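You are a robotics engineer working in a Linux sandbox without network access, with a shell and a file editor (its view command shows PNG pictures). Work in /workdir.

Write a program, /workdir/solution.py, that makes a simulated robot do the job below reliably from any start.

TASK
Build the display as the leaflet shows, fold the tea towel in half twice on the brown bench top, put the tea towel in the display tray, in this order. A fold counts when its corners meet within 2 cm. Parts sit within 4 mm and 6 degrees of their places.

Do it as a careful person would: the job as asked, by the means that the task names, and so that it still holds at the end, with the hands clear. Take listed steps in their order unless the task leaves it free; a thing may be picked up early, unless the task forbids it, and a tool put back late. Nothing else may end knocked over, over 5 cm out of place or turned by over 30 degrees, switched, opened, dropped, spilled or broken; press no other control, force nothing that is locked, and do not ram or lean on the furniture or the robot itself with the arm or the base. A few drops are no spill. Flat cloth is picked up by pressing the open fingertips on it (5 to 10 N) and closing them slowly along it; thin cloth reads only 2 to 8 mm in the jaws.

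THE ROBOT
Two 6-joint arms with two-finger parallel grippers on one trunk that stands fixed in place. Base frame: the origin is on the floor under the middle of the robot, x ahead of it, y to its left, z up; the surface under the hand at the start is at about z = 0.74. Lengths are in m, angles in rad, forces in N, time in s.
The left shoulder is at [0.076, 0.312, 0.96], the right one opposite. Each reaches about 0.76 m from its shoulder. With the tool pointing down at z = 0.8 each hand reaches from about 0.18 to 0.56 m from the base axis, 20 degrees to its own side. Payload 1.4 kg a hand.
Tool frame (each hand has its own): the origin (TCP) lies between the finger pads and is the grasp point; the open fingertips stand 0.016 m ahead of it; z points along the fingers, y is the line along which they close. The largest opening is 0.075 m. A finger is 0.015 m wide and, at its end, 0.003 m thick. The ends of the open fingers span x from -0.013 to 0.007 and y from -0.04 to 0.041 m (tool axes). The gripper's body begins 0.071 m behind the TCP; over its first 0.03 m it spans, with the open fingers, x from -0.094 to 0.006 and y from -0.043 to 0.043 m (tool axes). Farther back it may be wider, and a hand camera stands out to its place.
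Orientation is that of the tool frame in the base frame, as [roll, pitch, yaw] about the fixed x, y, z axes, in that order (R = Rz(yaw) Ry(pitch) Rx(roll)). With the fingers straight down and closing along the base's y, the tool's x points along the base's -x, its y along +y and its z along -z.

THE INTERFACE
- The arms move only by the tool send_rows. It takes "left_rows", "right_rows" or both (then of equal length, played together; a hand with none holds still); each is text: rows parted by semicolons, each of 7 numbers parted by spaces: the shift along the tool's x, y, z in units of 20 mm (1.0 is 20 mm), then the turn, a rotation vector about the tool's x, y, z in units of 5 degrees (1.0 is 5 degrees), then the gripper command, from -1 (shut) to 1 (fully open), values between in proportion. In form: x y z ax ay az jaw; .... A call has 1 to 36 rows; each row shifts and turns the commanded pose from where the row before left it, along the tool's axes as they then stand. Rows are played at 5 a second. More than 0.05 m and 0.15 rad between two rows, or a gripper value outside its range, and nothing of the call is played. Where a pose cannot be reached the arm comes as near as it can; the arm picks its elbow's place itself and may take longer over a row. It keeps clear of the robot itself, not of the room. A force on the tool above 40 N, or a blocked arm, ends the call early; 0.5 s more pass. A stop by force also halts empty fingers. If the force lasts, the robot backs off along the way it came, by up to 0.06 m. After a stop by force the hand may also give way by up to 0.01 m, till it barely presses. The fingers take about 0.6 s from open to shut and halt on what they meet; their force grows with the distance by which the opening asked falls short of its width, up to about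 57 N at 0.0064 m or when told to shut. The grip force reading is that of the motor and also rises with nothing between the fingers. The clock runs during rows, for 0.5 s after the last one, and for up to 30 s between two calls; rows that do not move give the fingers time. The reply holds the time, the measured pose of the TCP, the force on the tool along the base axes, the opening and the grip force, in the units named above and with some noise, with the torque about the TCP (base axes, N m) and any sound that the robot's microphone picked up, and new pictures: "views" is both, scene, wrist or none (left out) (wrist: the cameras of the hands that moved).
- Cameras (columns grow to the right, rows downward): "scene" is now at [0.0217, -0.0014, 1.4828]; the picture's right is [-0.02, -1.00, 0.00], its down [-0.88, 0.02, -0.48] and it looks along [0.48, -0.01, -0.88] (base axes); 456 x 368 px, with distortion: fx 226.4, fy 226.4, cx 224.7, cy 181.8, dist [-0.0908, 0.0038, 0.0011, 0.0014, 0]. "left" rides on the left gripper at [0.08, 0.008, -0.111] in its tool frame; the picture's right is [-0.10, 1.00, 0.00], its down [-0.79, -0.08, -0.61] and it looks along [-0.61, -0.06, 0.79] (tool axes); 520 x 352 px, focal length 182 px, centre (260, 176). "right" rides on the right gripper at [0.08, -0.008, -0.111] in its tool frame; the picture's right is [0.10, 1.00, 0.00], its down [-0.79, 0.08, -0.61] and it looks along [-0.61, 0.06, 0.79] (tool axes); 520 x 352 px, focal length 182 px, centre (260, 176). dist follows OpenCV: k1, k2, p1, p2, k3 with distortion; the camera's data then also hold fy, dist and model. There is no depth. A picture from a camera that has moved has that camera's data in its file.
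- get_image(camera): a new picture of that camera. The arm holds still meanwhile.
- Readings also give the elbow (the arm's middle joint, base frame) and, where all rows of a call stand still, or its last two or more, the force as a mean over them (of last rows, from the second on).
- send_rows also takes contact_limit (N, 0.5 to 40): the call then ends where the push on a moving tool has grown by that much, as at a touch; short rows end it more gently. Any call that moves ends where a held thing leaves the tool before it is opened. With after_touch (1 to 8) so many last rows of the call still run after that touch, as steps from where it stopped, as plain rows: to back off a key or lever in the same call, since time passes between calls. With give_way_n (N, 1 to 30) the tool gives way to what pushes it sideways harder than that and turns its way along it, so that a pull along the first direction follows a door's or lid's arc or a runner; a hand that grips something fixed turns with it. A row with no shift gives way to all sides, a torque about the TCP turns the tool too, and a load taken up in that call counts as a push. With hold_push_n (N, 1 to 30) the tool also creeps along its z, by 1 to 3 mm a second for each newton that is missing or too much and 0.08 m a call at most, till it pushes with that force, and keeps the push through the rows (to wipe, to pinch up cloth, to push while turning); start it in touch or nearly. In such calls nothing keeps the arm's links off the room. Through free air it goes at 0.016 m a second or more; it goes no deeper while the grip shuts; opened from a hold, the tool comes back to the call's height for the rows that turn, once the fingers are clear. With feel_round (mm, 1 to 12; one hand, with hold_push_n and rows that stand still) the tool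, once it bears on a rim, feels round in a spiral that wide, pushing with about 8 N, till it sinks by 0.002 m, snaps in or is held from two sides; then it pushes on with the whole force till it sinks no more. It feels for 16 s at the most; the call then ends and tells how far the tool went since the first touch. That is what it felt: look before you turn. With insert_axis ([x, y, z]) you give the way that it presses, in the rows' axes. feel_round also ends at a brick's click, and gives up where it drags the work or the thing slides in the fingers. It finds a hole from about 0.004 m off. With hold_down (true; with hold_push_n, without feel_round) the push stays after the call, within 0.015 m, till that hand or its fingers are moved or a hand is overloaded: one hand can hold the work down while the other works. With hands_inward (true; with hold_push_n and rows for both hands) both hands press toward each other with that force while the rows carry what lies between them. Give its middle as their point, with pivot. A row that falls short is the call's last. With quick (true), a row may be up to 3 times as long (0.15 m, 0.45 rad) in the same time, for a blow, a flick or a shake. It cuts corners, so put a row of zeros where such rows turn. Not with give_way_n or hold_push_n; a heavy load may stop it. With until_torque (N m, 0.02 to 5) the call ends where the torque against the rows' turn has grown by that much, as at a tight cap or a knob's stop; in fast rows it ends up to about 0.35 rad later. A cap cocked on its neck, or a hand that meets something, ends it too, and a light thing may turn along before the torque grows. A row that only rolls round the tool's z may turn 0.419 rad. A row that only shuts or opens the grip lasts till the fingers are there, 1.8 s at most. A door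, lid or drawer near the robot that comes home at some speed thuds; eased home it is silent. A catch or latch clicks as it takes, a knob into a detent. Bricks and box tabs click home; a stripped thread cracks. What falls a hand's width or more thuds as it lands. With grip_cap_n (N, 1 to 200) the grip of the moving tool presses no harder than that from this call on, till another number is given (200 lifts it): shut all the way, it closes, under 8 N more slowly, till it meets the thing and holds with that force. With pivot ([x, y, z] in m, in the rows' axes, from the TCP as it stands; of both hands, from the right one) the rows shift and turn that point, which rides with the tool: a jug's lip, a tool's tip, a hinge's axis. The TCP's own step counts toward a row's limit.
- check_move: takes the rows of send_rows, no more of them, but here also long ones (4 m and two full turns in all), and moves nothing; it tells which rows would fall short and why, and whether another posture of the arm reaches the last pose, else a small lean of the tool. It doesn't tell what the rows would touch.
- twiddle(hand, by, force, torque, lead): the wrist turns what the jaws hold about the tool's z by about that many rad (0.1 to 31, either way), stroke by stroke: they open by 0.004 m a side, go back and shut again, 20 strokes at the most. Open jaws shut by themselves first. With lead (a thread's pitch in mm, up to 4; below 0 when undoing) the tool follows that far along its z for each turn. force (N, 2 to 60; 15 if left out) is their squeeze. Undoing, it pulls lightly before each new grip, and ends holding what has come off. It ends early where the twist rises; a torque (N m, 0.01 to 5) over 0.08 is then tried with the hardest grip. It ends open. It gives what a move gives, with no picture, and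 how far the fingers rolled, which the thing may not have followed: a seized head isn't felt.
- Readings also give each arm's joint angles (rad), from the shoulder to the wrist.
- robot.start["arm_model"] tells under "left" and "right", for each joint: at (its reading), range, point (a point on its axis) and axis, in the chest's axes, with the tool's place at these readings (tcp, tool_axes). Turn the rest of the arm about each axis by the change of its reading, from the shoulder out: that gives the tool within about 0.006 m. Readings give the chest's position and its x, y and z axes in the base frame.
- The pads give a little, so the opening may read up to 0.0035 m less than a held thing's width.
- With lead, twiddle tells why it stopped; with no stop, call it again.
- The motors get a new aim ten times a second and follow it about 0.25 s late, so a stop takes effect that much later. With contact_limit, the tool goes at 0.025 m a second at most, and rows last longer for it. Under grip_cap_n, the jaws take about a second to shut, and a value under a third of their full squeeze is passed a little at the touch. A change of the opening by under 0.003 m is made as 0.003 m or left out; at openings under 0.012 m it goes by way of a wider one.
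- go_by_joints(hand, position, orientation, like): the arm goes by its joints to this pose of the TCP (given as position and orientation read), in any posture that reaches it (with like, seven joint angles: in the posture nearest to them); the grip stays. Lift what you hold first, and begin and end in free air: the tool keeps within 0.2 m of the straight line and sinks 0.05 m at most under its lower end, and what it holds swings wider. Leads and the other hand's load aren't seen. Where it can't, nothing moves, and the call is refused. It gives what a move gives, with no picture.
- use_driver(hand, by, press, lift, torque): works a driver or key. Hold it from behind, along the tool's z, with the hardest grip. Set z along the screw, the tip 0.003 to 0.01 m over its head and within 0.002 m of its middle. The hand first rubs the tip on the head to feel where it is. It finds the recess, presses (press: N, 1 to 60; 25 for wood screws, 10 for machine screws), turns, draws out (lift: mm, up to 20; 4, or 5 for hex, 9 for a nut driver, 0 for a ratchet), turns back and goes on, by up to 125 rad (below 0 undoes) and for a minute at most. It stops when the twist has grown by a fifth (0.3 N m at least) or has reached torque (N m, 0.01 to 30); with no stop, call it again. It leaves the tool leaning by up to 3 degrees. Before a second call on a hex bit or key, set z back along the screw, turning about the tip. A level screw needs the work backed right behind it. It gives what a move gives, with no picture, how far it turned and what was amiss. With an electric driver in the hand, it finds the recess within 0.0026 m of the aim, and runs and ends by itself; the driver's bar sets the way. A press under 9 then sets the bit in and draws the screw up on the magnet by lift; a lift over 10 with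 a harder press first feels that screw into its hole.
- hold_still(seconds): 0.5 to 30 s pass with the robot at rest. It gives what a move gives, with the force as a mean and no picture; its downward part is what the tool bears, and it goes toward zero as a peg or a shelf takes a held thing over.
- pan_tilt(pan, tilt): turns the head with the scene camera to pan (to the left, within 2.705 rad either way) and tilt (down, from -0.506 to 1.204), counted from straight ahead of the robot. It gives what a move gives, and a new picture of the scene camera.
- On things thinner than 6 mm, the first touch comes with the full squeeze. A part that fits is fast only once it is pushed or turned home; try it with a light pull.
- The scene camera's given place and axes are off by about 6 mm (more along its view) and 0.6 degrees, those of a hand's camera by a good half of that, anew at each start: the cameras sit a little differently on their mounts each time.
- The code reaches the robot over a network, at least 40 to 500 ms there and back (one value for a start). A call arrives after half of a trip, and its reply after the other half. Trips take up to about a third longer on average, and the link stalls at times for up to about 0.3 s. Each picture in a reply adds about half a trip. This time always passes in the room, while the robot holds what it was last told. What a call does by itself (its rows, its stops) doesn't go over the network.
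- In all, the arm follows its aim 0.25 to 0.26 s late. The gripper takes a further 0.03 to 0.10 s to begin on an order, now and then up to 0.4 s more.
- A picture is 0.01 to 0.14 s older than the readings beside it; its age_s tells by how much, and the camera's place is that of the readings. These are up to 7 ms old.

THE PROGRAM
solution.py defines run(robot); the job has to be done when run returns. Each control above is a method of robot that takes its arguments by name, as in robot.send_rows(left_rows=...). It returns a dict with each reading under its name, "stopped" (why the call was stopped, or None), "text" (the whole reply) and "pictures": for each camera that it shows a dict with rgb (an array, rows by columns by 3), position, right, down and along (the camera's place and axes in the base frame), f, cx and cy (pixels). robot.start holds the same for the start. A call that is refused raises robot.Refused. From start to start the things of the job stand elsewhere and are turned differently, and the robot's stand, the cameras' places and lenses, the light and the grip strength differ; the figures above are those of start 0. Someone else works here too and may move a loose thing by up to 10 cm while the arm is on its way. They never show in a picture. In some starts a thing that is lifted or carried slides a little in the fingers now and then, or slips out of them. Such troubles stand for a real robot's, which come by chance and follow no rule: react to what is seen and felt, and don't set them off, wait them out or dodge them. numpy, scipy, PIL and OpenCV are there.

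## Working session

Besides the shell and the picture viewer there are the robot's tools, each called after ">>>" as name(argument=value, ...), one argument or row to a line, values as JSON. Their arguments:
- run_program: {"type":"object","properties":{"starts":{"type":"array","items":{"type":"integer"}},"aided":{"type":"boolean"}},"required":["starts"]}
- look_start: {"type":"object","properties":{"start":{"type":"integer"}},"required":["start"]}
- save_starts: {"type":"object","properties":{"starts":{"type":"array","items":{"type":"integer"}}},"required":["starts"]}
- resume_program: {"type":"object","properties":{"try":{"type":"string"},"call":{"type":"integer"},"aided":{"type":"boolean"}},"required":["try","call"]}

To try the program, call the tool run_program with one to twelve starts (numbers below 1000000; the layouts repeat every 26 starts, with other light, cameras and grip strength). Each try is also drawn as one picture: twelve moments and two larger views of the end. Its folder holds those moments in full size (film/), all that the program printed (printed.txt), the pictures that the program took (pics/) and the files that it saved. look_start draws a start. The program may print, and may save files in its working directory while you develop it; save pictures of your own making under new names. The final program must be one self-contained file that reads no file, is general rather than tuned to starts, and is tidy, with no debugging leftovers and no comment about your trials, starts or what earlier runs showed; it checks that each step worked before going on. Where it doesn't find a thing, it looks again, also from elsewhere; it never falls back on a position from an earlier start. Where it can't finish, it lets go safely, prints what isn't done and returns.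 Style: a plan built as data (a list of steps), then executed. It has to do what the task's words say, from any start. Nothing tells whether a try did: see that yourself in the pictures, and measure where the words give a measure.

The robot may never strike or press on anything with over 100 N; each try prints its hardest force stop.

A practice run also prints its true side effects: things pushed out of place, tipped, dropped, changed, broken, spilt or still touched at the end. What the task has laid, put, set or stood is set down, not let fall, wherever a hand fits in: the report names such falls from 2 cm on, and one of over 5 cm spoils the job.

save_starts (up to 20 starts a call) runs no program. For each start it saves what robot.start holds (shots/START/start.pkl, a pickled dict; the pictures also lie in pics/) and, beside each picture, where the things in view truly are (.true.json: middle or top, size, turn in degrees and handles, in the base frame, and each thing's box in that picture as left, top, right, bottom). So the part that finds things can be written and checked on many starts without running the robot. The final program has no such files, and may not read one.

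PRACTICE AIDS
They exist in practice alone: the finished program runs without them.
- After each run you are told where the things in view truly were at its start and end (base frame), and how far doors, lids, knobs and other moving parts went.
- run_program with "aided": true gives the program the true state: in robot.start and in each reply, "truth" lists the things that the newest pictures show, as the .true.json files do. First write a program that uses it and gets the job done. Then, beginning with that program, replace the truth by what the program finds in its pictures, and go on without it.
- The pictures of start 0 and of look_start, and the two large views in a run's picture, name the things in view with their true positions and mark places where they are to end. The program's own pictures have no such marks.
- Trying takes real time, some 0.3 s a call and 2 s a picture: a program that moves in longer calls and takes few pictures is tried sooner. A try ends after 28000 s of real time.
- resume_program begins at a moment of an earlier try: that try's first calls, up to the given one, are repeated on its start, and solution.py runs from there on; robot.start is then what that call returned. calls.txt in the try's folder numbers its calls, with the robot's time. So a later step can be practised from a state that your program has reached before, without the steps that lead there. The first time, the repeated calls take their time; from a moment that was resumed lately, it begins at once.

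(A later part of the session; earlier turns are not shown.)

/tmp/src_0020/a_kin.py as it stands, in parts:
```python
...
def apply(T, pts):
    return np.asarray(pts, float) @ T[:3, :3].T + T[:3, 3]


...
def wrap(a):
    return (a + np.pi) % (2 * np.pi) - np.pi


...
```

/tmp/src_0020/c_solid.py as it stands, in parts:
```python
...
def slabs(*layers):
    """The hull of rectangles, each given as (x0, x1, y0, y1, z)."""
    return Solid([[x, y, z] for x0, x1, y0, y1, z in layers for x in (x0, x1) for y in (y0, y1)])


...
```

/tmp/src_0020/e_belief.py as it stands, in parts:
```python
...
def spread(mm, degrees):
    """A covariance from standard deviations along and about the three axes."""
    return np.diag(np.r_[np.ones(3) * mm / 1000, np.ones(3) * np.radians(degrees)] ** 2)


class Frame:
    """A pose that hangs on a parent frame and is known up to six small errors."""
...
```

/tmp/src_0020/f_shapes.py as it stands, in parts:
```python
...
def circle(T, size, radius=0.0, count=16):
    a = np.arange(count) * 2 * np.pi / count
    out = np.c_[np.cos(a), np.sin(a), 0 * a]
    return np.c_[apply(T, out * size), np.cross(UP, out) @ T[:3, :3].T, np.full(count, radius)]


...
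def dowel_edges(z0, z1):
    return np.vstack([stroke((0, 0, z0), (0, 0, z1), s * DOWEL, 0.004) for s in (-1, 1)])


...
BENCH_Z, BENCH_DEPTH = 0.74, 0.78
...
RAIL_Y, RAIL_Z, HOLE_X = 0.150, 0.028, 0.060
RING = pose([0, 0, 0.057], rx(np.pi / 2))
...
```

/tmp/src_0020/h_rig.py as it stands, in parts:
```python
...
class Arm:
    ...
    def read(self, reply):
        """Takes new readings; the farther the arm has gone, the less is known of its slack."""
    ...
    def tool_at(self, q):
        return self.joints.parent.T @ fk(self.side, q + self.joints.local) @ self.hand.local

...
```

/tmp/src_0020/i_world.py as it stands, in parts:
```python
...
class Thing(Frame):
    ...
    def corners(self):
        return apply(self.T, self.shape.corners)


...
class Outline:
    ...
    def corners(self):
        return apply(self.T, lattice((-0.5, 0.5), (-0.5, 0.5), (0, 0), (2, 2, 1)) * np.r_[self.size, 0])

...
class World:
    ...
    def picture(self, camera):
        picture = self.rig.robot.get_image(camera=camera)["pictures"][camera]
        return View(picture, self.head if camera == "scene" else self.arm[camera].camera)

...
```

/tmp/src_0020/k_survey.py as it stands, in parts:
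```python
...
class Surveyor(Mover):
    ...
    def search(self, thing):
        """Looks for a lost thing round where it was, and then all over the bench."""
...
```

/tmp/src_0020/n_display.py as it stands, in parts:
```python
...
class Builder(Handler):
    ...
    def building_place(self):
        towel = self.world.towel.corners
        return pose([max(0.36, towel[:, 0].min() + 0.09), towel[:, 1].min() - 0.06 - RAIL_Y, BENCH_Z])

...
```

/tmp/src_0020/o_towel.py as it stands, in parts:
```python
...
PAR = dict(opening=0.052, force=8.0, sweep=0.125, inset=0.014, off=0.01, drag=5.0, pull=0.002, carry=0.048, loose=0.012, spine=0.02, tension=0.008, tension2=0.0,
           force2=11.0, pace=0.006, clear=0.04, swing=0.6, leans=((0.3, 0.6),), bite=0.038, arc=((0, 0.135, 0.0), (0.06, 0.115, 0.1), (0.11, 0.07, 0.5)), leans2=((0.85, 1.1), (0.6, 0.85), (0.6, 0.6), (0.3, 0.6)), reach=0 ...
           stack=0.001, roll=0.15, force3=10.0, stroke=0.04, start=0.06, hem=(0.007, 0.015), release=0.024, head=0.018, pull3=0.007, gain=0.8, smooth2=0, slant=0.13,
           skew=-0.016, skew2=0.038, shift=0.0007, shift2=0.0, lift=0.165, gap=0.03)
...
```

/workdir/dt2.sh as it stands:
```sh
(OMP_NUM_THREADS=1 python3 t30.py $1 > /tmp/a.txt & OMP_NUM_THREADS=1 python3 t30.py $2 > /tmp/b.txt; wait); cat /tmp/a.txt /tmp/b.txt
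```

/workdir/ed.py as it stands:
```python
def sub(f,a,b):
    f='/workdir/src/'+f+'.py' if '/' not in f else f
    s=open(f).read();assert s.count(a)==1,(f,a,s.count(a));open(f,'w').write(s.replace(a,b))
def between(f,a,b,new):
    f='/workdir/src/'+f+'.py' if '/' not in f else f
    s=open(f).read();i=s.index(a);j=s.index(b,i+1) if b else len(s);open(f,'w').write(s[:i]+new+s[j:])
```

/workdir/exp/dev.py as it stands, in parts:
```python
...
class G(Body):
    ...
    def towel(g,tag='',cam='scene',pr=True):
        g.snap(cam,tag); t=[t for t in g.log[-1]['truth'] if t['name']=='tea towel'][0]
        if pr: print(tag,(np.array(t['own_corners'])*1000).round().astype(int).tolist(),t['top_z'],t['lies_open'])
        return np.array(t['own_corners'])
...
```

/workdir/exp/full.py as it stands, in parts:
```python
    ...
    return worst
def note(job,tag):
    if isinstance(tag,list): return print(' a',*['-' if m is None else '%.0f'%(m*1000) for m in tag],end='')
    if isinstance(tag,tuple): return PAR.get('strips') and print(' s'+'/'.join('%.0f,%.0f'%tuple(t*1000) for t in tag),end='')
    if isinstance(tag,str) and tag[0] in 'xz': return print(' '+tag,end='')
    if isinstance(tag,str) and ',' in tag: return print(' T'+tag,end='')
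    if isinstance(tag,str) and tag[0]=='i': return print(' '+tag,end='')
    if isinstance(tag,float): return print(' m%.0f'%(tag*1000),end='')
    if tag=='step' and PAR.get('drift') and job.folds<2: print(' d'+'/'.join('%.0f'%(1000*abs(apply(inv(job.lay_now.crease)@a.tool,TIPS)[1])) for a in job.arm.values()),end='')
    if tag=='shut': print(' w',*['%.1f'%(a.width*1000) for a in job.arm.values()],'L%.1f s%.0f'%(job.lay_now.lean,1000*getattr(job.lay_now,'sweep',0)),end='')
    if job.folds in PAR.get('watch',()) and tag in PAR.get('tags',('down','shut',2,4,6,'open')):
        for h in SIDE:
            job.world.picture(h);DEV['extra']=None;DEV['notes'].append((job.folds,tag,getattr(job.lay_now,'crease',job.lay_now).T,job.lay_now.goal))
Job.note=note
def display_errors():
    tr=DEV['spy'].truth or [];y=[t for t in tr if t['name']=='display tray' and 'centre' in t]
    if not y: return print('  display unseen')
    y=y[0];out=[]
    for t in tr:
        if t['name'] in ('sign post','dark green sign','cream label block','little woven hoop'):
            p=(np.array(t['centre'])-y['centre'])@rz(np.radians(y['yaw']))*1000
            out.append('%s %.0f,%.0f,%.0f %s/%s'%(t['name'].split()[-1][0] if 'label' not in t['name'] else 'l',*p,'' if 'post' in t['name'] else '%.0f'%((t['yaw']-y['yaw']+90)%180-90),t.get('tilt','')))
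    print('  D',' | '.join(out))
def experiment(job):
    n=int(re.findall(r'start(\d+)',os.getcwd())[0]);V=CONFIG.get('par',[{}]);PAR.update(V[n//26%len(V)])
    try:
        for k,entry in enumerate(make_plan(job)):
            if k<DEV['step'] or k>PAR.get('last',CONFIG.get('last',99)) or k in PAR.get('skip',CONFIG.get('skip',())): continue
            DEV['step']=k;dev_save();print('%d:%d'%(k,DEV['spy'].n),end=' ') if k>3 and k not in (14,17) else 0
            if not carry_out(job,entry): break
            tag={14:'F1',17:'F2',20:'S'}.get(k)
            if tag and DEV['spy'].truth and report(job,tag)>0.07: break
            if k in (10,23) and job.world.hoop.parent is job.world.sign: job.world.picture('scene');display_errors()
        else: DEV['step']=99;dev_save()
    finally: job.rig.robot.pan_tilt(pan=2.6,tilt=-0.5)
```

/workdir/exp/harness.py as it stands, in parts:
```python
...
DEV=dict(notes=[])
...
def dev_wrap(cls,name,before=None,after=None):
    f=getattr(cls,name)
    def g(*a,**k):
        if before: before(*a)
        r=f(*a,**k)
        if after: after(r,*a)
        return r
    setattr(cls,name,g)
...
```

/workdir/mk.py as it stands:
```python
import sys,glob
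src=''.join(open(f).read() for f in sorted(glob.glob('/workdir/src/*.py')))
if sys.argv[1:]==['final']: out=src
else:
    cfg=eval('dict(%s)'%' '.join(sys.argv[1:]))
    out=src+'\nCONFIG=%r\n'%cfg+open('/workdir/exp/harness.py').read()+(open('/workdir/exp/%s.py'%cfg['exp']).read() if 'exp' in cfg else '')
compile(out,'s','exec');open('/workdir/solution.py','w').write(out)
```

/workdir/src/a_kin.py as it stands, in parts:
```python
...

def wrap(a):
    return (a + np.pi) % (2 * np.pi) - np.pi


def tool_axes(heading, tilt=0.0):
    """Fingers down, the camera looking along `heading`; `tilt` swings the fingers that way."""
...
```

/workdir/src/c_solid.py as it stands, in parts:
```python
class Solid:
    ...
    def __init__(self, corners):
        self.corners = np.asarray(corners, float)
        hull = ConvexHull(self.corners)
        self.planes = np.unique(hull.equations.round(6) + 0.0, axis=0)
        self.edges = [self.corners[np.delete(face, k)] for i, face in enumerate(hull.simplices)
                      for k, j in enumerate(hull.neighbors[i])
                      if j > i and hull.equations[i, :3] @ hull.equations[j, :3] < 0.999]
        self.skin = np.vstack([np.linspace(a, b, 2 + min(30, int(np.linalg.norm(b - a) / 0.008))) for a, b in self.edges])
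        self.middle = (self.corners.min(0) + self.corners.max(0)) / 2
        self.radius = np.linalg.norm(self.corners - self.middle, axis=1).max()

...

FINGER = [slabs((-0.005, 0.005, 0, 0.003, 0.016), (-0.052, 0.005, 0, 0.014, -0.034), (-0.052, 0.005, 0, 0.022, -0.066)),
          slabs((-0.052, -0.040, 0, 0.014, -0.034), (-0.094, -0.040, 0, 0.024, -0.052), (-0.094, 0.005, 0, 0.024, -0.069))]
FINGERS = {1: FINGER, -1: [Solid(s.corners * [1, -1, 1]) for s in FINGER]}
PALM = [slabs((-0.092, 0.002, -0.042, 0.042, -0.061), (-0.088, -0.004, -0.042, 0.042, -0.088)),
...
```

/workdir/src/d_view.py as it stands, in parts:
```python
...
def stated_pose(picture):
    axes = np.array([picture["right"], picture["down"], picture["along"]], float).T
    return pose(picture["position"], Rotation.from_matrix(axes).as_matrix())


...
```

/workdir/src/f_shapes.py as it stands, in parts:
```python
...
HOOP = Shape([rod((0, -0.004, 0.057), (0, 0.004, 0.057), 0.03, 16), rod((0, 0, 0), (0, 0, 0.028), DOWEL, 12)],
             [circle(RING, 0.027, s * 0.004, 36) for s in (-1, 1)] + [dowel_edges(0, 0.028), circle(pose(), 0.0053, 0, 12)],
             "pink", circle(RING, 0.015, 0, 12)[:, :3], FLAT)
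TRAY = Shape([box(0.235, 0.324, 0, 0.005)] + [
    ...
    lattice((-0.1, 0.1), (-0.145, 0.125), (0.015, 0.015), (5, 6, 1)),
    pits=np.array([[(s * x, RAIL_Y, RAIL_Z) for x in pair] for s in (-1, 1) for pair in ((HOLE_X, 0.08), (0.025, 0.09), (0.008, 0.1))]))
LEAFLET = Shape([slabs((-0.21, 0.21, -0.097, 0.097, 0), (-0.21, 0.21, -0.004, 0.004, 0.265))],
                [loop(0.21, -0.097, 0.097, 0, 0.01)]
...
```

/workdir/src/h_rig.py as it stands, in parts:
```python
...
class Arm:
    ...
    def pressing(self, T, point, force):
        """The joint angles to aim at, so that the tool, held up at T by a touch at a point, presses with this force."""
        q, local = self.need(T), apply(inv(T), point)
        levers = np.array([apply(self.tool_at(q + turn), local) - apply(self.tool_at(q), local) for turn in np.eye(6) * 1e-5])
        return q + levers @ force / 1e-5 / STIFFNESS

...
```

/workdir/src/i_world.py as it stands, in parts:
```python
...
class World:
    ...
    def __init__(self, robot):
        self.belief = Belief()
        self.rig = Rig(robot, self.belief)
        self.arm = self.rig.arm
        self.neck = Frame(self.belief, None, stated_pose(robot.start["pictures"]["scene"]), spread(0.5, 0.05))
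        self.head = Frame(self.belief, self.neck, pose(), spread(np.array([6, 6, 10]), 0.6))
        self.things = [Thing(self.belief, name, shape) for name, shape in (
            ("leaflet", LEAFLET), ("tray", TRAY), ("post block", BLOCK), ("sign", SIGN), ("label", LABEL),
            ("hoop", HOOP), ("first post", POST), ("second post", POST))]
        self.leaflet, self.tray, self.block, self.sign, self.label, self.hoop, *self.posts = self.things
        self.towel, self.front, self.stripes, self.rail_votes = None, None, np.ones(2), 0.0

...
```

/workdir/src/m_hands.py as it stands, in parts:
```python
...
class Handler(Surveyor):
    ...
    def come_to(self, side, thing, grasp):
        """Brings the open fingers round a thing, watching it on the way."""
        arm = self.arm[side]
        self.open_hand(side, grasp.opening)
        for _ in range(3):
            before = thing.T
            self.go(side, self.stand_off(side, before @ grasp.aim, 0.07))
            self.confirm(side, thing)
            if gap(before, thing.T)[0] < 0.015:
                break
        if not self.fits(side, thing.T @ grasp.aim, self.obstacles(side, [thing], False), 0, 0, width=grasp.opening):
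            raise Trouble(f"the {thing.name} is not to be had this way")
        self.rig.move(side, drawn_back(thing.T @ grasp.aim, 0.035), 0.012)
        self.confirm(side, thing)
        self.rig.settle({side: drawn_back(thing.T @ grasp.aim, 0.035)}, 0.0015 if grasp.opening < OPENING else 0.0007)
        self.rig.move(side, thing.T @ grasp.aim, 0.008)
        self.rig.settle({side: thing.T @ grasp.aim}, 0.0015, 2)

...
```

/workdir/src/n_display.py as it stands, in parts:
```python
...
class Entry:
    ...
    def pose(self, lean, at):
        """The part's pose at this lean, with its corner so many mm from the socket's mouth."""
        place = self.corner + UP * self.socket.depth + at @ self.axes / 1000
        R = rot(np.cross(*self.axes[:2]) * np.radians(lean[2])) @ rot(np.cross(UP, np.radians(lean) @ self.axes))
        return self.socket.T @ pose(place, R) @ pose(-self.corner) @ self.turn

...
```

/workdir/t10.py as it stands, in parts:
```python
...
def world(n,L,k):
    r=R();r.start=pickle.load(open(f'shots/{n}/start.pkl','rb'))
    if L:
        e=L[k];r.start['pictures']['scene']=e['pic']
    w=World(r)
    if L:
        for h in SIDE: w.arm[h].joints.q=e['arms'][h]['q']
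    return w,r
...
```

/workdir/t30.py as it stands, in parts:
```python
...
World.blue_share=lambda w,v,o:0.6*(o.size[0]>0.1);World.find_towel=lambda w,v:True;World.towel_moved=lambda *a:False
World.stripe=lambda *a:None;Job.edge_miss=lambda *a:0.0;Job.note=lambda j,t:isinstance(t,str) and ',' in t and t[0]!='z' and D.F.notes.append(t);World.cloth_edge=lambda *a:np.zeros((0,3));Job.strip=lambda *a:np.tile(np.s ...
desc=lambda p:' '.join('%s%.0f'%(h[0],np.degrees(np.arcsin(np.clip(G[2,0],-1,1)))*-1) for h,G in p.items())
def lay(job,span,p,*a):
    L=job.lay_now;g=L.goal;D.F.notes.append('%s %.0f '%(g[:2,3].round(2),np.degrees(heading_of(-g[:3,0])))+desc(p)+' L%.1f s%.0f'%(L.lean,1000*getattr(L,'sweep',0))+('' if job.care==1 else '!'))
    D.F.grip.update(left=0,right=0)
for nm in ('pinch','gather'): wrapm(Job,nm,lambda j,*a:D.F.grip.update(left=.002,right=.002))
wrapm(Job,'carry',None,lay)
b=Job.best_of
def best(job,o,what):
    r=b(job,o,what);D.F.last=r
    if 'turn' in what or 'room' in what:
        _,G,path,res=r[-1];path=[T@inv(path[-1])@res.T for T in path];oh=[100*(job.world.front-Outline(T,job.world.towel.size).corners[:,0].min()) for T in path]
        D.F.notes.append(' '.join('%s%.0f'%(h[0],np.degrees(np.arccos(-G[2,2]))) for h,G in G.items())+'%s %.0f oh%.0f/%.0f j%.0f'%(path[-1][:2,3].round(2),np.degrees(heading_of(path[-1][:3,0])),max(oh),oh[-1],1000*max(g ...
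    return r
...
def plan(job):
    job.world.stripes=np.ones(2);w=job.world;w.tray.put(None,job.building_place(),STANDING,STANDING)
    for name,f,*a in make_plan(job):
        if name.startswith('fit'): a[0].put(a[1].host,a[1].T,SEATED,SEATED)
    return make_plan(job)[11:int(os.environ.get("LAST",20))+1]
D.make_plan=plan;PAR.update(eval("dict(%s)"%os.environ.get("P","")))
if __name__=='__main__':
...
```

```bash
cd /workdir && python3 - <<'EOF'
s=open('exp/full.py').read()
i=s.index('def note(job,tag):');j=s.index('def display_errors')
s=s[:i]+'''PAR={}
def _stage(job,tag):
    if job.folds in PAR.get('watch',()):
        job.world.picture('scene');DEV['notes'].append((job.folds,tag,DEV['lay'].T if hasattr(DEV['lay'],'T') else DEV['lay'].crease.T,DEV['lay'].goal))
def _best(r,job,o,what):
    if what in ('fold the towel','lay the towel in the tray'): DEV['lay']=r[0]
dev_wrap(Job,'best_of',after=_best)
def _caught(job,span):
    print(' w',*['%.1f'%(a.width*1000) for a in job.arm.values()],'L%.1f s%.0f'%(DEV['lay'].lean,1000*getattr(DEV['lay'],'sweep',0)),end='');_stage(job,'shut')
dev_wrap(Job,'caught',before=_caught)
for _n in ('pinch','gather'): dev_wrap(Job,_n,before=lambda job,*a:_stage(job,'down'))
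dev_wrap(Job,'carry',after=lambda r,job,*a:_stage(job,'open'))
dev_wrap(Job,'display_true',after=lambda r,job:print(' true',r,end=''))
'''+s[j:]
s=s.replace("PAR.update(V[n//26%len(V)])","PAR.update(V[n//26%len(V)]);exec(PAR.get('do',''),globals())")
open('exp/full.py','w').write(s)
s=open('t30.py').read()
s=s.replace("Job.note=lambda j,t:isinstance(t,str) and ',' in t and t[0]!='z' and D.F.notes.append(t);","")
s=s.replace("L=job.lay_now;","L=D.F.lay;").replace("r=b(job,o,what);D.F.last=r","r=b(job,o,what);D.F.last=r\n    if what in ('fold the towel','lay the towel in the tray'): D.F.lay=r[0]")
s=s.replace("job.building_place()","pose([max(0.36,w.towel.corners[:,0].min()+0.09),w.towel.corners[:,1].min()-0.06-RAIL_Y,BENCH_Z])").replace(''';PAR.update(eval("dict(%s)"%os.environ.get("P","")))''','').replace("left=.002,right=.002","left=.003,right=.003")
open('t30.py','w').write(s)
EOF
cat dry.py | head -60; python3 mk.py final; time sh dt2.sh "0 3" "1 7" 2>&1 | cut -c1-260
```

```text
"""dry.py SEED layouts... : kinematic dry run of the plan (perception replaced by truth plus noise)"""
from lib import *
from t18 import truth_world
import traceback
DEAD_BAND[:]=0;BACKLASH[:]=0
class Fake:
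    Refused=Exception
    def __init__(s,job): s.job=job;s.n=0;s.rows=0;s.grip={h:0 for h in SIDE}
def play(rig,aims,jaws=None,**o):
    rows=rig.rows_for(aims,jaws or {});F.n+=1;F.rows+=len(next(iter(rows.values())))
    for h,r in rows.items():
        a=rig.arm[h];a.aim=a.joints.q=np.clip(r[-1][:6],Q_LOW,Q_HIGH);a.jaw=r[-1][6];a.width=max((a.jaw+1)/2*OPENING,F.grip[h])
        over=np.abs(a.aim-r[-1][:6]).max()
        if over>0.02: F.notes.append('limit %s %.2f'%(h,over))
    rig.stopped=None;return True
Rig.play=play;Arm.learn=lambda a:None
World.picture=lambda w,c:c;World.turn_head=lambda w,*a:'scene';World.orient_tray=lambda *a:None
World.see=lambda w,v,t:True
def wrapm(cls,name,before=None,after=None):
    f=getattr(cls,name)
    def g(*a,**k):
        if before: before(*a)
        r=f(*a,**k)
        if after: after(*a)
        return r
    setattr(cls,name,g)
def noisy(job,side,thing,grasp):
    a=job.arm[side];pads=pose(UP*PAD);d=np.clip(F.rng.normal(0,1,6),-2,2)*np.r_[.002,.0003,.002,.01,.04,.01]
    thing.local=pads@step(d)@inv(pads)@thing.local
wrapm(Job,'grip',lambda j,h,t,g:F.grip.__setitem__(h,g.width),noisy)
wrapm(Job,'drag_tray',lambda j,*a:F.grip.__setitem__('right',0.006))
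wrapm(Job,'let_go',lambda j,h,*a:F.grip.__setitem__(h,0))
Entry.holds=lambda *a:True
def slide(job,part,e):
    job.rig.move('right',e.over(0)@inv(part.local));ok=F.rng.random()<0.8
    if ok: job.rig.move('right',e.seat@inv(part.local))
    w=job.world;w.tray.local=w.tray.local@step(F.rng.normal(0,1,6)*np.r_[.002,.002,0,0,0,.01]);return ok
Job.slide_in=slide
for nm in 'pick set_down hand_over insert drag_tray'.split():
    wrapm(Job,nm,lambda j,*a,nm=nm:F.notes.append(nm[0]+''.join(x[0].upper() for x in a if isinstance(x,str))+('' if j.care==1 else '(%.1f)'%j.care)))
def dry(n,seed,first=4,last=99):
    global F
    w,job=truth_world(n);F=Fake(job);F.rng=np.random.default_rng([seed,n]);F.notes=[];t0=time.time()
    for h,a in w.arm.items():
        T=a.tool;a.joints.local=np.radians(F.rng.normal(0,1,6)*[.25,1,1.7,3,1.2,2.5]);a.joints.q=a.aim=a.solve(T);a.width=OPENING;a.jaw=1
        a.joints.parent.local=pose(F.rng.normal(0,.006,3))
    try:
        for name,f,*a in make_plan(job)[first:last+1]: F.notes.append('|');f(*a)
    except Exception as e: F.notes.append('FAIL '+repr(e)+' < '.join(f.name for f in traceback.extract_tb(e.__traceback__)[::-1][:5]))
    print(n,' '.join(F.notes),'%.0fs'%(time.time()-t0),flush=True);return job
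if __name__=='__main__':
    for n in map(int,sys.argv[2:]): dry(n,int(sys.argv[1]))
0 | d | l0 r17[ 0.44 -0.  ] 180 oh8/3 j4 | [0.27 0.  ] -0 l9 r9 L0.3 s125 | | l17 r0[0.4 0. ] 0 oh4/-1 j1 | [0.42 0.  ] -0 l17 r26 L0.8 s125 | | l26 r33[0.58 0.  ] 90 oh-18/-26 j12 | d d | [0.3 0. ] -0 l9 r17 L-0.2 s0 8s
3 | d | l11 r0[0.34 0.01] -180 oh16/8 j11 | [0.27 0.  ] -0 l9 r9 L0.3 s95 | | l17 r0[0.38 0.  ] 0 oh0/-3 j0 | [0.33 0.  ] -0 l9 r26 L0.6 s95 | | l0 r9[0.5 0. ] 90 oh-14/-23 j11 | d d | [0.21 0.  ] -0 l0 r9 L-0.7 s0 10s
1 | d | l39 r17[0.44 0.  ] -180 oh10/8 j7 | [0.32 0.  ] -0 l26 r17 L0.3 s125 | | l26 r0[0.44 0.  ] 0 oh5/1 j0 | [0.41 0.  ] -0 l17 r26 L0.8 s125 | | l26 r33[ 0.6 -0. ] 90 oh-12/-23 j11 | d d | [0.32 0.  ] -0 l26 r17 L-0.2 s0 6s
7 | d | l17 r0[ 0.42 -0.01] 180 oh12/5 j9 | [0.27 0.  ] -0 l9 r9 L0.3 s125 | | l17 r0[0.4 0. ] 0 oh4/-1 j1 | [0.39 0.04] -0 l17 r17 L0.8 s125 | | l26 r26[ 0.57 -0.  ] 90 oh-15/-25 j12 | d d | [0.29 0.  ] -0 l9 r17 L-0.3 s0 8s
real	0m19.741s
user	0m34.058s
sys	0m0.249s
```

```bash
cd /workdir && B=1 python3 t121.py 061 062 063 2>&1 | tail -12 | cut -c1-230; cat t121.py; grep -h "F2 W" runs/06[123]_*/printed.txt | cut -c1-100 | head -3; cat runs/063_start175/printed.txt | cut -c1-400
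```

```text
063:202 F1  3,-6 7,-6     i8 w[2.2 3.2, 2.8 1.8] | F2 W12 h9 a7  -5,-5 -3,-6 0,3 2,2             | S W90 h90 a90  -21,-14 -61,-66 18,1 -21,-51   
063:207 F1  0,-8 6,-8     i10 w[2.0 2.3, 2.6 6.6] | F2 W17 h17 a17  -9,-1 -14,-9 5,-3 0,-11         | S W24 h23 a19  -6,-5 -12,-15 10,-8 4,-18      
F2 35 ok 3D/all/adj/centre [19 19 23 31] median [-10.   2.  -4.   3.  -6.   0.   2.   0.] mad [4. 7. 4. 6. 6. 9. 3. 7.]
S 23 ok 3D/all/adj/centre [ 7  7  8 17] median [ 0. -3. -9.  1. 12.  1.  4. -3.] mad [13.  9. 10.  9. 18. 10. 13. 12.]
F2 corner medians [-6.  1. -1.  2.  3. -2.  5. -2.] mad [5. 7. 5. 4. 4. 6. 4. 3.]
 unbias 0 19 15 of 35 [ 9.  9. 10. 10. 10. 12. 13. 14. 14. 15. 15. 17. 17. 17. 18. 18. 18. 18. 20. 20. 20. 21. 21. 22. 23. 25. 26. 26. 27. 32. 34. 37. 40. 41. 58.]
 unbias 0.5 23 19 of 35 [ 6.  7.  8.  8. 10. 10. 10. 11. 12. 13. 13. 14. 14. 15. 16. 16. 17. 17. 18. 18. 18. 19. 20. 20. 22. 23. 25. 25. 26. 29. 31. 35. 35. 39. 57.]
 unbias 1 23 19 of 35 [ 4.  5.  8.  9.  9. 10. 10. 11. 11. 11. 11. 11. 12. 13. 15. 16. 16. 16. 17. 18. 19. 20. 20. 20. 20. 22. 24. 26. 26. 27. 28. 29. 36. 42. 57.]
S corner medians [ 3. -2. -7.  1.  1. -1.  5. -2.] mad [13. 10.  7.  3.  7. 10.  7.  7.]
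 unbias 0 7 7 of 23 [ 12.  12.  13.  13.  16.  17.  17.  22.  22.  23.  23.  25.  26.  26.  28.  30.  32.  49.  53.  63.  81.  90. 113.]
 unbias 0.5 8 7 of 23 [ 10.  13.  14.  15.  16.  17.  18.  19.  21.  22.  23.  23.  25.  26.  27.  28.  30.  45.  48.  63.  81.  88. 109.]
 unbias 1 9 5 of 23 [ 12.  14.  14.  17.  18.  19.  19.  19.  20.  21.  21.  22.  23.  25.  26.  30.  30.  41.  42.  63.  81.  86. 104.]
import sys,glob,re,numpy as np
from itertools import combinations
np.set_printoptions(precision=0,suppress=True,linewidth=200)
A={'F2':[],'S':[]}
for r in sys.argv[1:]:
    for d in sorted(glob.glob('runs/%s_*'%r)):
        t=open(d+'/printed.txt').read();row=d[5:].replace('_start',':')
        m=re.search(r'F1 W(\d+)((?: -?\d+,-?\d+)+)',t)
        if m: row+=' F1 %-14s'%m.group(2)
        row+=' '+' '.join(re.findall(r' (i\d+)',t)[-1:])+' w'+str(re.findall(r' w ([\d.]+ [\d.]+)',t)[1:]).replace("'","")
        for tag in A:
            m=re.search(r' %s W(\d+)((?: -?\d+,-?\d+)+)'%tag,t)
            if not m: continue
            v=np.array([[int(x) for x in p.split(',')] for p in m.group(2).split()],float)
            C=np.array([0*v[0],-v[2],-v[2]-v[1],-v[0]]);C-=C.mean(0)
            allp=max(np.linalg.norm(C[a]-C[b]) for a,b in combinations(range(4),2));adj=np.linalg.norm(v,axis=1).max()
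            A[tag].append((int(m.group(1)),allp,adj,np.linalg.norm(C,axis=1).max(),*v.ravel()))
            row+=' | %s W%s h%.0f a%.0f %-32s'%(tag,m.group(1),allp,adj,m.group(2))
        print(row)
for tag,a in A.items():
    a=np.array(a);print(tag,len(a),'ok 3D/all/adj/centre',(a[:,:4]<=20).sum(0),'median',np.median(a[:,4:],0),'mad',1.48*np.median(abs(a[:,4:]-np.median(a[:,4:],0)),0))
import os
if os.environ.get('B'):
  for tag,a in A.items():
    a=np.array(a);v=a[:,4:].reshape(-1,4,2);C=np.stack([0*v[:,0],-v[:,2],-v[:,2]-v[:,1],-v[:,0]],1);C-=C.mean(1,keepdims=True)
    med=np.median(C,0);print(tag,'corner medians',med.ravel(),'mad',(1.48*np.median(abs(C-med),0)).ravel())
    for f in (0,0.5,1):
        D=C-f*med;w=np.max([np.linalg.norm(D[:,i]-D[:,j],axis=1) for i,j in combinations(range(4),2)],0);print(' unbias',f,(w<=20).sum(),(w<=18).sum(),'of',len(w),np.sort(w))
14:120 15:134  a 11 9 7 8 8 a 4 1 i22 i21 m0 w 7.0 3.5 L0.8 s125  180 F2 W19 -8,1 3,18 -8,-7 3,9 t39
14:141 15:155  a 12 14 13 13 14 a 1 -1 i9 i10 m-0 w 7.8 3.7 L0.8 s125  200 F2 W12 -7,-1 -5,3 -4,-7 -
14:162 15:176  a 11 11 9 8 5 a 4 -2 i15 i15 m-2 w 2.1 2.3 L0.6 s125  223 F2 W20 -14,1 -3,13 -14,-9 -
11:26 12:47 13:61  x7 a -7 -0 4 4 0 T60,40 x-13 a -3 1 3 2 -3 a -1 -2 w 2.2 3.0 L0.3 s125 z14,0  120 F1 W8 2,-3 -4,-4 t19 0.53
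15:120 16:134  x4 a 8 12 12 14 14 a 4 -2 i15 i15 m-1 w 7.5 6.9 L0.8 s125 z12,3  179 F2 W59 6,47 -1,27 12,30 5,10 t44 0.26 0231
18:179 19:193 20:215  a -9 5 w 3.7 4.2 L-0.2 s0 z0.75,0.00  260 S W81 24,46 -2,31 48,36 22,20 t51 0.26
  in tray [23. 21.]
calls 261 sim 525s real 816s cpu 44s
```

```bash
cd /workdir && cat > t122.py <<'EOF'
import sys,glob,re,numpy as np
np.set_printoptions(precision=1,suppress=True,linewidth=200)
R=[]
for r in sys.argv[1:]:
    for d in sorted(glob.glob('runs/%s_*'%r)):
        t=open(d+'/printed.txt').read()
        m=re.search(r'F1 W(\d+)((?: -?\d+,-?\d+)+)',t);n=re.search(r' F2 W(\d+)((?: -?\d+,-?\d+)+)',t)
        if not(m and n): continue
        f=[int(x) for p in m.group(2).split() for x in p.split(',')];v=[int(x) for p in n.group(2).split() for x in p.split(',')]
        w=re.findall(r' w ([\d.]+) ([\d.]+) L(\S+) s(\d+)',t[:n.start()])[-1]
        R.append((d[5:].replace('_start',':'),*f,*v,*map(float,w),int(n.group(1))))
R=[r for r in R if max(map(abs,r[1:5]))<13]
R.sort(key=lambda r:r[2]+r[4])
for r in R: print(r[0],'F1 %3d,%3d %3d,%3d | 03 %4d,%3d  12 %4d,%3d  01 %4d,%3d  32 %4d,%3d | w %.1f %.1f L%.1f s%3d W%d'%r[1:])
EOF
python3 t122.py 048 061 062 063
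```

```text
Traceback (most recent call last):
  File "/workdir/t122.py", line 10, in <module>
    w=re.findall(r' w ([\d.]+) ([\d.]+) L(\S+) s(\d+)',t[:n.start()])[-1]
      ~~~~~~~~~~~~~~~~~~~~~~~~~~~~~~~~~~~~~~~~~~~~~~~~~~~~~~~~~~~~~~~^^^^
IndexError: list index out of range
```

```bash
cd /workdir && sed -i "s/w=re.findall(r' w (\[\\\\d.\]+) (\[\\\\d.\]+) L(\\\\S+) s(\\\\d+)',t\[:n.start()\])\[-1\]/w=[x or 0 for x in re.findall(r' w ([\\\\d.]+) ([\\\\d.]+)(?: L(\\\\S+))?(?: s(\\\\d+))?',t[:n.start()])[-1]]/" t122.py && python3 t122.py 048 060 061 062 063
```

```text
060:161 F1   1,-11   9,-10 | 03   13, -1  12  -19,  9  01  -10, 22  32  -42, 33 | w 3.7 1.9 L0.8 s125 W54
060:168 F1   0, -8   4, -8 | 03  -16,  5  12  -19, -6  01   -2, 19  32   -5,  7 | w 2.2 2.2 L0.8 s125 W25
062:317 F1  -3, -8  -4, -8 | 03   -5, 14  12   11, 17  01  -16,  0  32    0,  2 | w 5.6 2.2 L0.8 s125 W22
063:207 F1   0, -8   6, -8 | 03   -9, -1  12  -14, -9  01    5, -3  32    0,-11 | w 2.0 2.3 L0.8 s125 W17
061:168 F1   1, -8   6, -7 | 03  -19, -7  12  -16, -2  01   -3,-10  32    0, -5 | w 6.8 5.4 L0.8 s125 W22
062:324 F1  -1, -7  -1, -7 | 03   12, 10  12   -7,  8  01   -6,  5  32  -25,  3 | w 4.7 4.6 L0.8 s125 W26
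063:161 F1   1, -7   0, -7 | 03   -9, -3  12  -22,  2  01   23, -5  32   10,  0 | w 2.2 3.3 L0.8 s125 W34
061:175 F1   3, -7   7, -6 | 03  -30, 21  12   -6,  2  01  -22, 13  32    2, -5 | w 1.9 2.2 L0.8 s125 W36
061:189 F1   0, -7   2, -6 | 03   -6,  7  12   -3,  3  01    1,  6  32    4,  2 | w 2.2 2.9 L0.8 s125 W11
060:207 F1   0, -6   1, -6 | 03    9,-37  12    3,-24  01   -1,  3  32   -7, 16 | w 1.7 2.0 L0.8 s125 W42
061:186 F1   0, -5   6, -7 | 03  -10,  4  12  -14,  1  01   10,  3  32    6,  0 | w 3.9 2.9 L0.8 s125 W22
061:202 F1  -1, -6   5, -6 | 03    2, 18  12   -4,  0  01    8, 13  32    2, -5 | w 2.0 2.6 L0.8 s125 W18
062:326 F1  -1, -6   0, -6 | 03  -13,  2  12  -10,  5  01    7,-15  32   10,-11 | w 2.1 2.5 L0.8 s125 W28
062:332 F1   1, -6   4, -6 | 03  -10, -6  12   -7, -8  01   -4, -5  32   -1, -7 | w 2.3 6.5 L0.8 s125 W17
063:156 F1   3, -6   7, -6 | 03  -16, -8  12   -9,-10  01   -7, -4  32    0, -6 | w 3.2 6.3 L0.8 s125 W22
063:186 F1   0, -6   3, -6 | 03  -19,  6  12   -5, 11  01   -7,  1  32    7,  6 | w 6.4 8.1 L0.8 s125 W20
063:196 F1   1, -6   0, -6 | 03  -13, -2  12   -3,  3  01   -8, -1  32    2,  4 | w 5.9 6.9 L0.8 s125 W13
063:202 F1   3, -6   7, -6 | 03   -5, -5  12   -3, -6  01    0,  3  32    2,  2 | w 2.2 3.2 L0.8 s125 W12
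060:156 F1   4, -6   8, -5 | 03  -13, 10  12   -9,  3  01   -1, 15  32    3,  7 | w 3.2 5.9 L0.8 s125 W21
060:202 F1   2, -5   1, -6 | 03    0,  1  12  -10, -8  01   -2,  9  32  -12,  0 | w 3.4 5.4 L0.8 s125 W13
061:162 F1  -4, -6   1, -5 | 03  -14,  1  12   -3, 13  01  -14, -9  32   -3,  3 | w 2.1 2.3 L0.6 s125 W20
062:319 F1   0, -6  -3, -5 | 03  -37, 16  12  -13,  7  01  -18, 11  32    6,  3 | w 1.5 2.2 L0.8 s125 W40
062:334 F1   1, -6   1, -5 | 03   -7,  4  12  -23, -1  01   20,  8  32    4,  3 | w 2.1 2.5 L0.6 s 95 W29
063:162 F1   1, -7   3, -4 | 03   12,  0  12  -13,  3  01   -9, -8  32  -34, -5 | w 3.4 2.9 L0.6 s125 W34
060:159 F1   1, -4   5, -6 | 03    8,-15  12   -7,-17  01   16, 12  32    1, 10 | w 1.9 1.9 L0.6 s 95 W28
060:189 F1   2, -5  -2, -5 | 03   -4,-26  12  -15,-11  01   15, 11  32    4, 26 | w 1.8 2.0 L0.8 s125 W42
061:161 F1   4, -6   0, -4 | 03   -7, -1  12   -5,  3  01   -4, -7  32   -2, -3 | w 7.8 3.7 L0.8 s125 W12
061:183 F1   0, -5   1, -5 | 03   -5, 10  12    0,  7  01  -40,  2  32  -35, -1 | w 2.2 5.4 L0.8 s125 W41
060:166 F1   1, -5   0, -4 | 03   -6, -5  12   -5,-12  01   11, 20  32   12, 13 | w 2.5 5.9 L0.8 s125 W31
060:175 F1   1, -4  -2, -5 | 03  -10,  5  12   -6,-16  01   -1, 25  32    3,  4 | w 6.1 2.1 L0.8 s125 W26
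062:313 F1   1, -4  -2, -5 | 03  -10, -1  12   -5,  4  01   -5,  6  32    0, 11 | w 6.4 6.4 L0.8 s125 W15
062:320 F1   1, -4  -2, -5 | 03  -13, -3  12   -1,  7  01   -8,-12  32    4, -2 | w 2.0 3.4 L0.6 s125 W18
063:183 F1   2, -5   3, -4 | 03  -15,  2  12  -10, -5  01   -4, -1  32    1, -8 | w 1.9 5.8 L0.8 s125 W15
063:189 F1  -1, -5  -1, -4 | 03   -9, 16  12   -4, 12  01    5, 11  32   10,  8 | w 2.0 2.6 L0.8 s125 W25
060:186 F1   0, -4   3, -4 | 03  -51,112  12  -44, 94  01   53, 15  32   60, -3 | w 1.6 2.6 L0.8 s125 W142
060:196 F1   1, -4  -2, -4 | 03   -4, -1  12   -2,-16  01    0, 16  32    2,  1 | w 6.3 5.7 L0.8 s125 W17
061:207 F1  -1, -4  -1, -4 | 03  -13,  4  12   -4,  8  01   -7,  6  32    2, 10 | w 5.9 2.6 L0.8 s125 W18
062:312 F1   3, -4  -2, -4 | 03   -8, -3  12   -6,  0  01   -2,  5  32    0,  8 | w 7.4 6.8 L0.8 s125 W13
062:315 F1   1, -3  -3, -4 | 03  -13, -3  12   -2,  4  01  -12, -9  32   -1, -2 | w 2.2 6.5 L0.3 s125 W19
063:175 F1   2, -3  -4, -4 | 03    6, 47  12   -1, 27  01   12, 30  32    5, 10 | w 7.5 6.9 L0.8 s125 W59
062:331 F1   1, -3  -3, -3 | 03   -9,  5  12    0, 12  01   -9, -6  32    0,  1 | w 7.3 2.6 L0.8 s125 W15
063:168 F1   2, -2  -1, -3 | 03  -10,  2  12   -1,  2  01   -8,  0  32    1,  0 | w 2.5 7.6 L0.8 s125 W12
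048:175 F1   4, -2  -3, -2 | 03  -19,  1  12   -4,  9  01  -14, -6  32    1,  2 | w 1.9 2.1 L0.0 s  0 W19
048:183 F1   6, -2   5,  0 | 03  -14, -8  12   -5, -9  01   -9, -6  32    0, -7 | w 3.5 4.0 L0.0 s  0 W21
063:159 F1   6,  0   6,  0 | 03  -19, -8  12    0, -6  01  -17, -5  32    2, -3 | w 2.7 3.0 L0.3 s125 W21
048:166 F1   9,  0  -3,  1 | 03  -17, -8  12   -1,  0  01  -14, -6  32    2,  2 | w 2.0 2.8 L0.0 s  0 W18
062:337 F1   6,  0   4,  1 | 03  -13, -9  12    0, -1  01   -9,-15  32    4, -6 | w 1.7 2.9 L0.8 s125 W19
048:156 F1   1,  0  -3,  2 | 03  -27, -8  12    1,  9  01  -26,-15  32    2,  3 | w 2.1 3.2 L0.0 s  0 W32
048:168 F1   1,  2  -4,  1 | 03  -14, -2  12    2, 12  01  -16,-17  32    0, -2 | w 2.2 2.9 L0.0 s  0 W25
048:189 F1   6,  2  -2,  2 | 03  -15, -4  12    3,  7  01  -15, -1  32    3, 10 | w 2.0 2.6 L0.0 s  0 W18
048:196 F1   2,  2  -2,  4 | 03  -27,-11  12   -1,  9  01  -24,-22  32    2, -1 | w 2.1 2.3 L0.0 s  0 W34
048:207 F1   4,  3  -3,  3 | 03  -20, -3  12    1,  9  01  -20,-11  32    1,  1 | w 2.0 2.6 L0.0 s  0 W24
```

```bash
cd /workdir && python3 mk.py final && cat > lint.py <<'EOF'
import ast,re,collections
s=open('solution.py').read();t=ast.parse(s)
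words=collections.Counter(re.findall(r'[A-Za-z_]\w*',re.sub(r'""".*?"""','',s,flags=re.S)))
defs=[n.name for n in ast.walk(t) if isinstance(n,(ast.FunctionDef,ast.ClassDef))]
stores={n.id for n in ast.walk(t) if isinstance(n,ast.Name) and isinstance(n.ctx,ast.Store)}
loads={n.id for n in ast.walk(t) if isinstance(n,ast.Name) and isinstance(n.ctx,ast.Load)}
astores={n.attr for n in ast.walk(t) if isinstance(n,ast.Attribute) and isinstance(n.ctx,ast.Store)}
aloads={n.attr for n in ast.walk(t) if isinstance(n,ast.Attribute) and isinstance(n.ctx,ast.Load)}
print('unused defs',[d for d in defs if d not in loads|aloads and not d.startswith('__')])
print('unused names',stores-loads-aloads,'attrs',astores-aloads)
print('imports',[a.name for n in ast.walk(t) if isinstance(n,(ast.Import,ast.ImportFrom)) for a in n.names if (a.asname or a.name) not in loads])
import builtins
args={a.arg for n in ast.walk(t) if isinstance(n,ast.arguments) for a in n.args+[x for x in (n.vararg,n.kwarg) if x]}
print('undefined',loads-stores-set(defs)-args-set(dir(builtins))-{(a.asname or a.name) for n in ast.walk(t) if isinstance(n,(ast.Import,ast.ImportFrom)) for a in n.names})
for f in ast.walk(t):
    if isinstance(f,ast.FunctionDef):
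        L={n.id for n in ast.walk(f) if isinstance(n,ast.Name) and isinstance(n.ctx,ast.Load)};S={n.id for n in ast.walk(f) if isinstance(n,ast.Name) and isinstance(n.ctx,ast.Store)}
        u=[x for x in list(S)+[a.arg for a in f.args.args] if x not in L and x not in('_','self')]
        if u: print(' ',f.name,u)
print('dups',[d for d,c in collections.Counter(n.name for n in t.body if isinstance(n,(ast.FunctionDef,ast.ClassDef))).items() if c>1])
import glob
for f in sorted(glob.glob('src/*.py')):
    for k,l in enumerate(open(f)):
        if len(l)>121: print(f[4:],k+1,len(l)-1)
EOF
python3 lint.py | tr '\n' ';'
```

```text
unused defs ['wrap', 'run'];unused names {'_'} attrs set();imports [];undefined {'trouble'};  come_to ['arm'];  hand ['width'];  hand ['width'];dups [];c_solid.py 13 122;c_solid.py 86 123;f_shapes.py 71 124;f_shapes.py 82 136;h_rig.py 79 126;i_world.py 77 122;i_world.py 191 127;i_world.py 236 122;i_world.py 239 122;i_world.py 241 122;i_world.py 274 124;i_world.py 309 122;i_world.py 350 125;j_moves.py 62 121;j_moves.py 66 124;j_moves.py 68 126;k_survey.py 55 122;k_survey.py 97 127;k_survey.py 126 122;l_grasps.py 37 126;m_hands.py 116 124;n_display.py 8 122;n_display.py 115 132;n_display.py 169 130;n_display.py 185 124;n_display.py 224 121;n_display.py 229 130;n_display.py 234 124;n_display.py 273 133;
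```

```bash
cd /workdir && python3 - <<'EOF'
from ed import *
sub('a_kin','''def wrap(a):
    return (a + np.pi) % (2 * np.pi) - np.pi


''','')
sub('m_hands','''        """Brings the open fingers round a thing, watching it on the way."""
        arm = self.arm[side]
''','''        """Brings the open fingers round a thing, watching it on the way."""
''')
sub('c_solid','''        self.skin = np.vstack([np.linspace(a, b, 2 + min(30, int(np.linalg.norm(b - a) / 0.008))) for a, b in self.edges])''','''        self.skin = np.vstack([np.linspace(a, b, 2 + min(30, int(np.linalg.norm(b - a) / 0.008)))
                               for a, b in self.edges])''')
sub('c_solid','''FINGER = [slabs((-0.005, 0.005, 0, 0.003, 0.016), (-0.052, 0.005, 0, 0.014, -0.034), (-0.052, 0.005, 0, 0.022, -0.066)),
          slabs((-0.052, -0.040, 0, 0.014, -0.034), (-0.094, -0.040, 0, 0.024, -0.052), (-0.094, 0.005, 0, 0.024, -0.069))]''','''FINGER = [
    slabs((-0.005, 0.005, 0, 0.003, 0.016), (-0.052, 0.005, 0, 0.014, -0.034), (-0.052, 0.005, 0, 0.022, -0.066)),
    slabs((-0.052, -0.040, 0, 0.014, -0.034), (-0.094, -0.040, 0, 0.024, -0.052), (-0.094, 0.005, 0, 0.024, -0.069))]''')
sub('f_shapes','''            [circle(RING, 0.027, s * 0.004, 36) for s in (-1, 1)] + [dowel_edges(0, 0.028), circle(pose(), 0.0053, 0, 12)],''','''            [circle(RING, 0.027, s * 0.004, 36) for s in (-1, 1)]
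             + [dowel_edges(0, 0.028), circle(pose(), 0.0053, 0, 12)],''')
sub('f_shapes','''    pits=np.array([[(s * x, RAIL_Y, RAIL_Z) for x in pair] for s in (-1, 1) for pair in ((HOLE_X, 0.08), (0.025, 0.09), (0.008, 0.1))]))''','''    pits=np.array([[(s * x, RAIL_Y, RAIL_Z) for x in pair]
                   for s in (-1, 1) for pair in ((HOLE_X, 0.08), (0.025, 0.09), (0.008, 0.1))]))''')
sub('h_rig','''        levers = np.array([apply(self.tool_at(q + turn), local) - apply(self.tool_at(q), local) for turn in np.eye(6) * 1e-5])
''','''        levers = np.array([apply(self.tool_at(q + turn) - self.tool_at(q), local) for turn in np.eye(6) * 1e-5])
''')
sub('i_world','''        self.neck = Frame(self.belief, None, stated_pose(robot.start["pictures"]["scene"]), spread(0.5, 0.05))''','''        self.neck = Frame(self.belief, None, stated_pose(robot.start["pictures"]["scene"]), spread(0.5, 0.05))''')
EOF
for p in i_world:77 i_world:191 i_world:236 i_world:239 i_world:241 i_world:274 i_world:309 i_world:350 j_moves:62 j_moves:66 j_moves:68 k_survey:55 k_survey:97 k_survey:126 l_grasps:37 m_hands:115 n_display:8 n_display:115 n_display:169 n_display:185 n_display:224 n_display:229 n_display:234 n_display:273; do sed -n "${p#*:}p" src/${p%:*}.py; done
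```

```text
        """Places a side that is hidden or hangs over the bench's edge by the opposite side and the towel's known size."""
            local = lattice((-0.4 * length, 0.4 * length), (face, face), (z - 0.0015, z + 0.0015), (int(length / 0.002), 1, 3))
        best, others = None, [s for other in self.things if other is not thing and not other.parent for s in other.solids]
            doubt = play + doubt_about(apply(T, shape.middle), np.eye(3), spread(np.array([30 * size] * 2 + [2]), 0.6), T)
            for start in [T] + [T @ pose([0, y, 0], rz(np.pi)) for y in (0, -0.024) if shape is TRAY and not thing.known]:
        self.towel = Outline(pose([*middle, BENCH_Z], rz(np.radians(turn - 90 * quarters))), size[::1 - 2 * (quarters % 2)])
        """Notes to which side of the flat towel's middle the stripe lies, along the axis that runs across the picture."""
        seen = [self.cloth_edge(view, towel.T @ pose(UP * 0.002, rz((k - 1) * np.pi / 2)), towel.size[1 - k % 2] / 2 - 0.008,
        held = [s for thing in self.held(side) if load for s in placed(thing.shape.solids, arm.tool_at(q) @ thing.local)]
        """Whether a pose keeps its margins to obstacles and limits; both shrink with `care` when a plan is hard to find."""
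        return arm.ease(T) > ease * self.care and self.room(side, arm.solve(T), obstacles, enough=margin, **options) >= margin
        return [thing.name for thing in self.world.things[1:] if not thing.known] + ["towel"] * (self.world.towel is None)
        if seen[0] is False and hosts[0].parent is None and not seen[-1] and world.find(view, hosts[0], hosts[0].middle, 0.16):
                return self.confirm("scene" if attempt < 2 else self.look_closely(thing.middle, CALIBRATION_VIEWS), thing)
                  for g in fan((x, s * (thickness / 2 - 0.008), height / 2), UP, s * Y_AXIS, range(-30, 46, 15), height, 1.0)]
                             hand_solids("right", drawn_back(taken.T, b), wb), margin) >= margin for a, wa, b, wb in stages)
PLAY = {LABEL: SEATED, POST: SEATED + spread(0, np.array([1.5, 1.5, 0])), HOOP: SEATED + spread(0, np.array([0, 0, 2.5])),
                aims, G = line(aims[-1], path[-1] @ inv(on_bench(tray.T)) @ aims[-1], 0.008, 0.03), inv(on_bench(tray.T)) @ arm.tool
        rests = [FLAT[0] @ rz(k * np.pi / 6) for k in range(12)] if shape is POST else [np.eye(3)] * (shape is not HOOP) + [*FLAT]
            places = [T for T in self.relay_places(part, pose()) if any(self.can_hold("right", part, g, T) for g in finals)]
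        """Two poses from which the left camera sees a part over its socket from different sides, the better one last."""
        fixed = right.solids(right.q, right.width) + [s for thing in self.world.things if thing is not part for s in thing.solids]
            poses = (viewpoint(mouth, distance, outward + heading, tilt, aside) for distance in np.arange(0.19, 0.44, 0.04))
            self.rig.move("right", shifted(entry.seat, (part.T - entry.seat)[:3, 3] * UP) @ inv(part.local), 0.003, 0.02, free=False)
```

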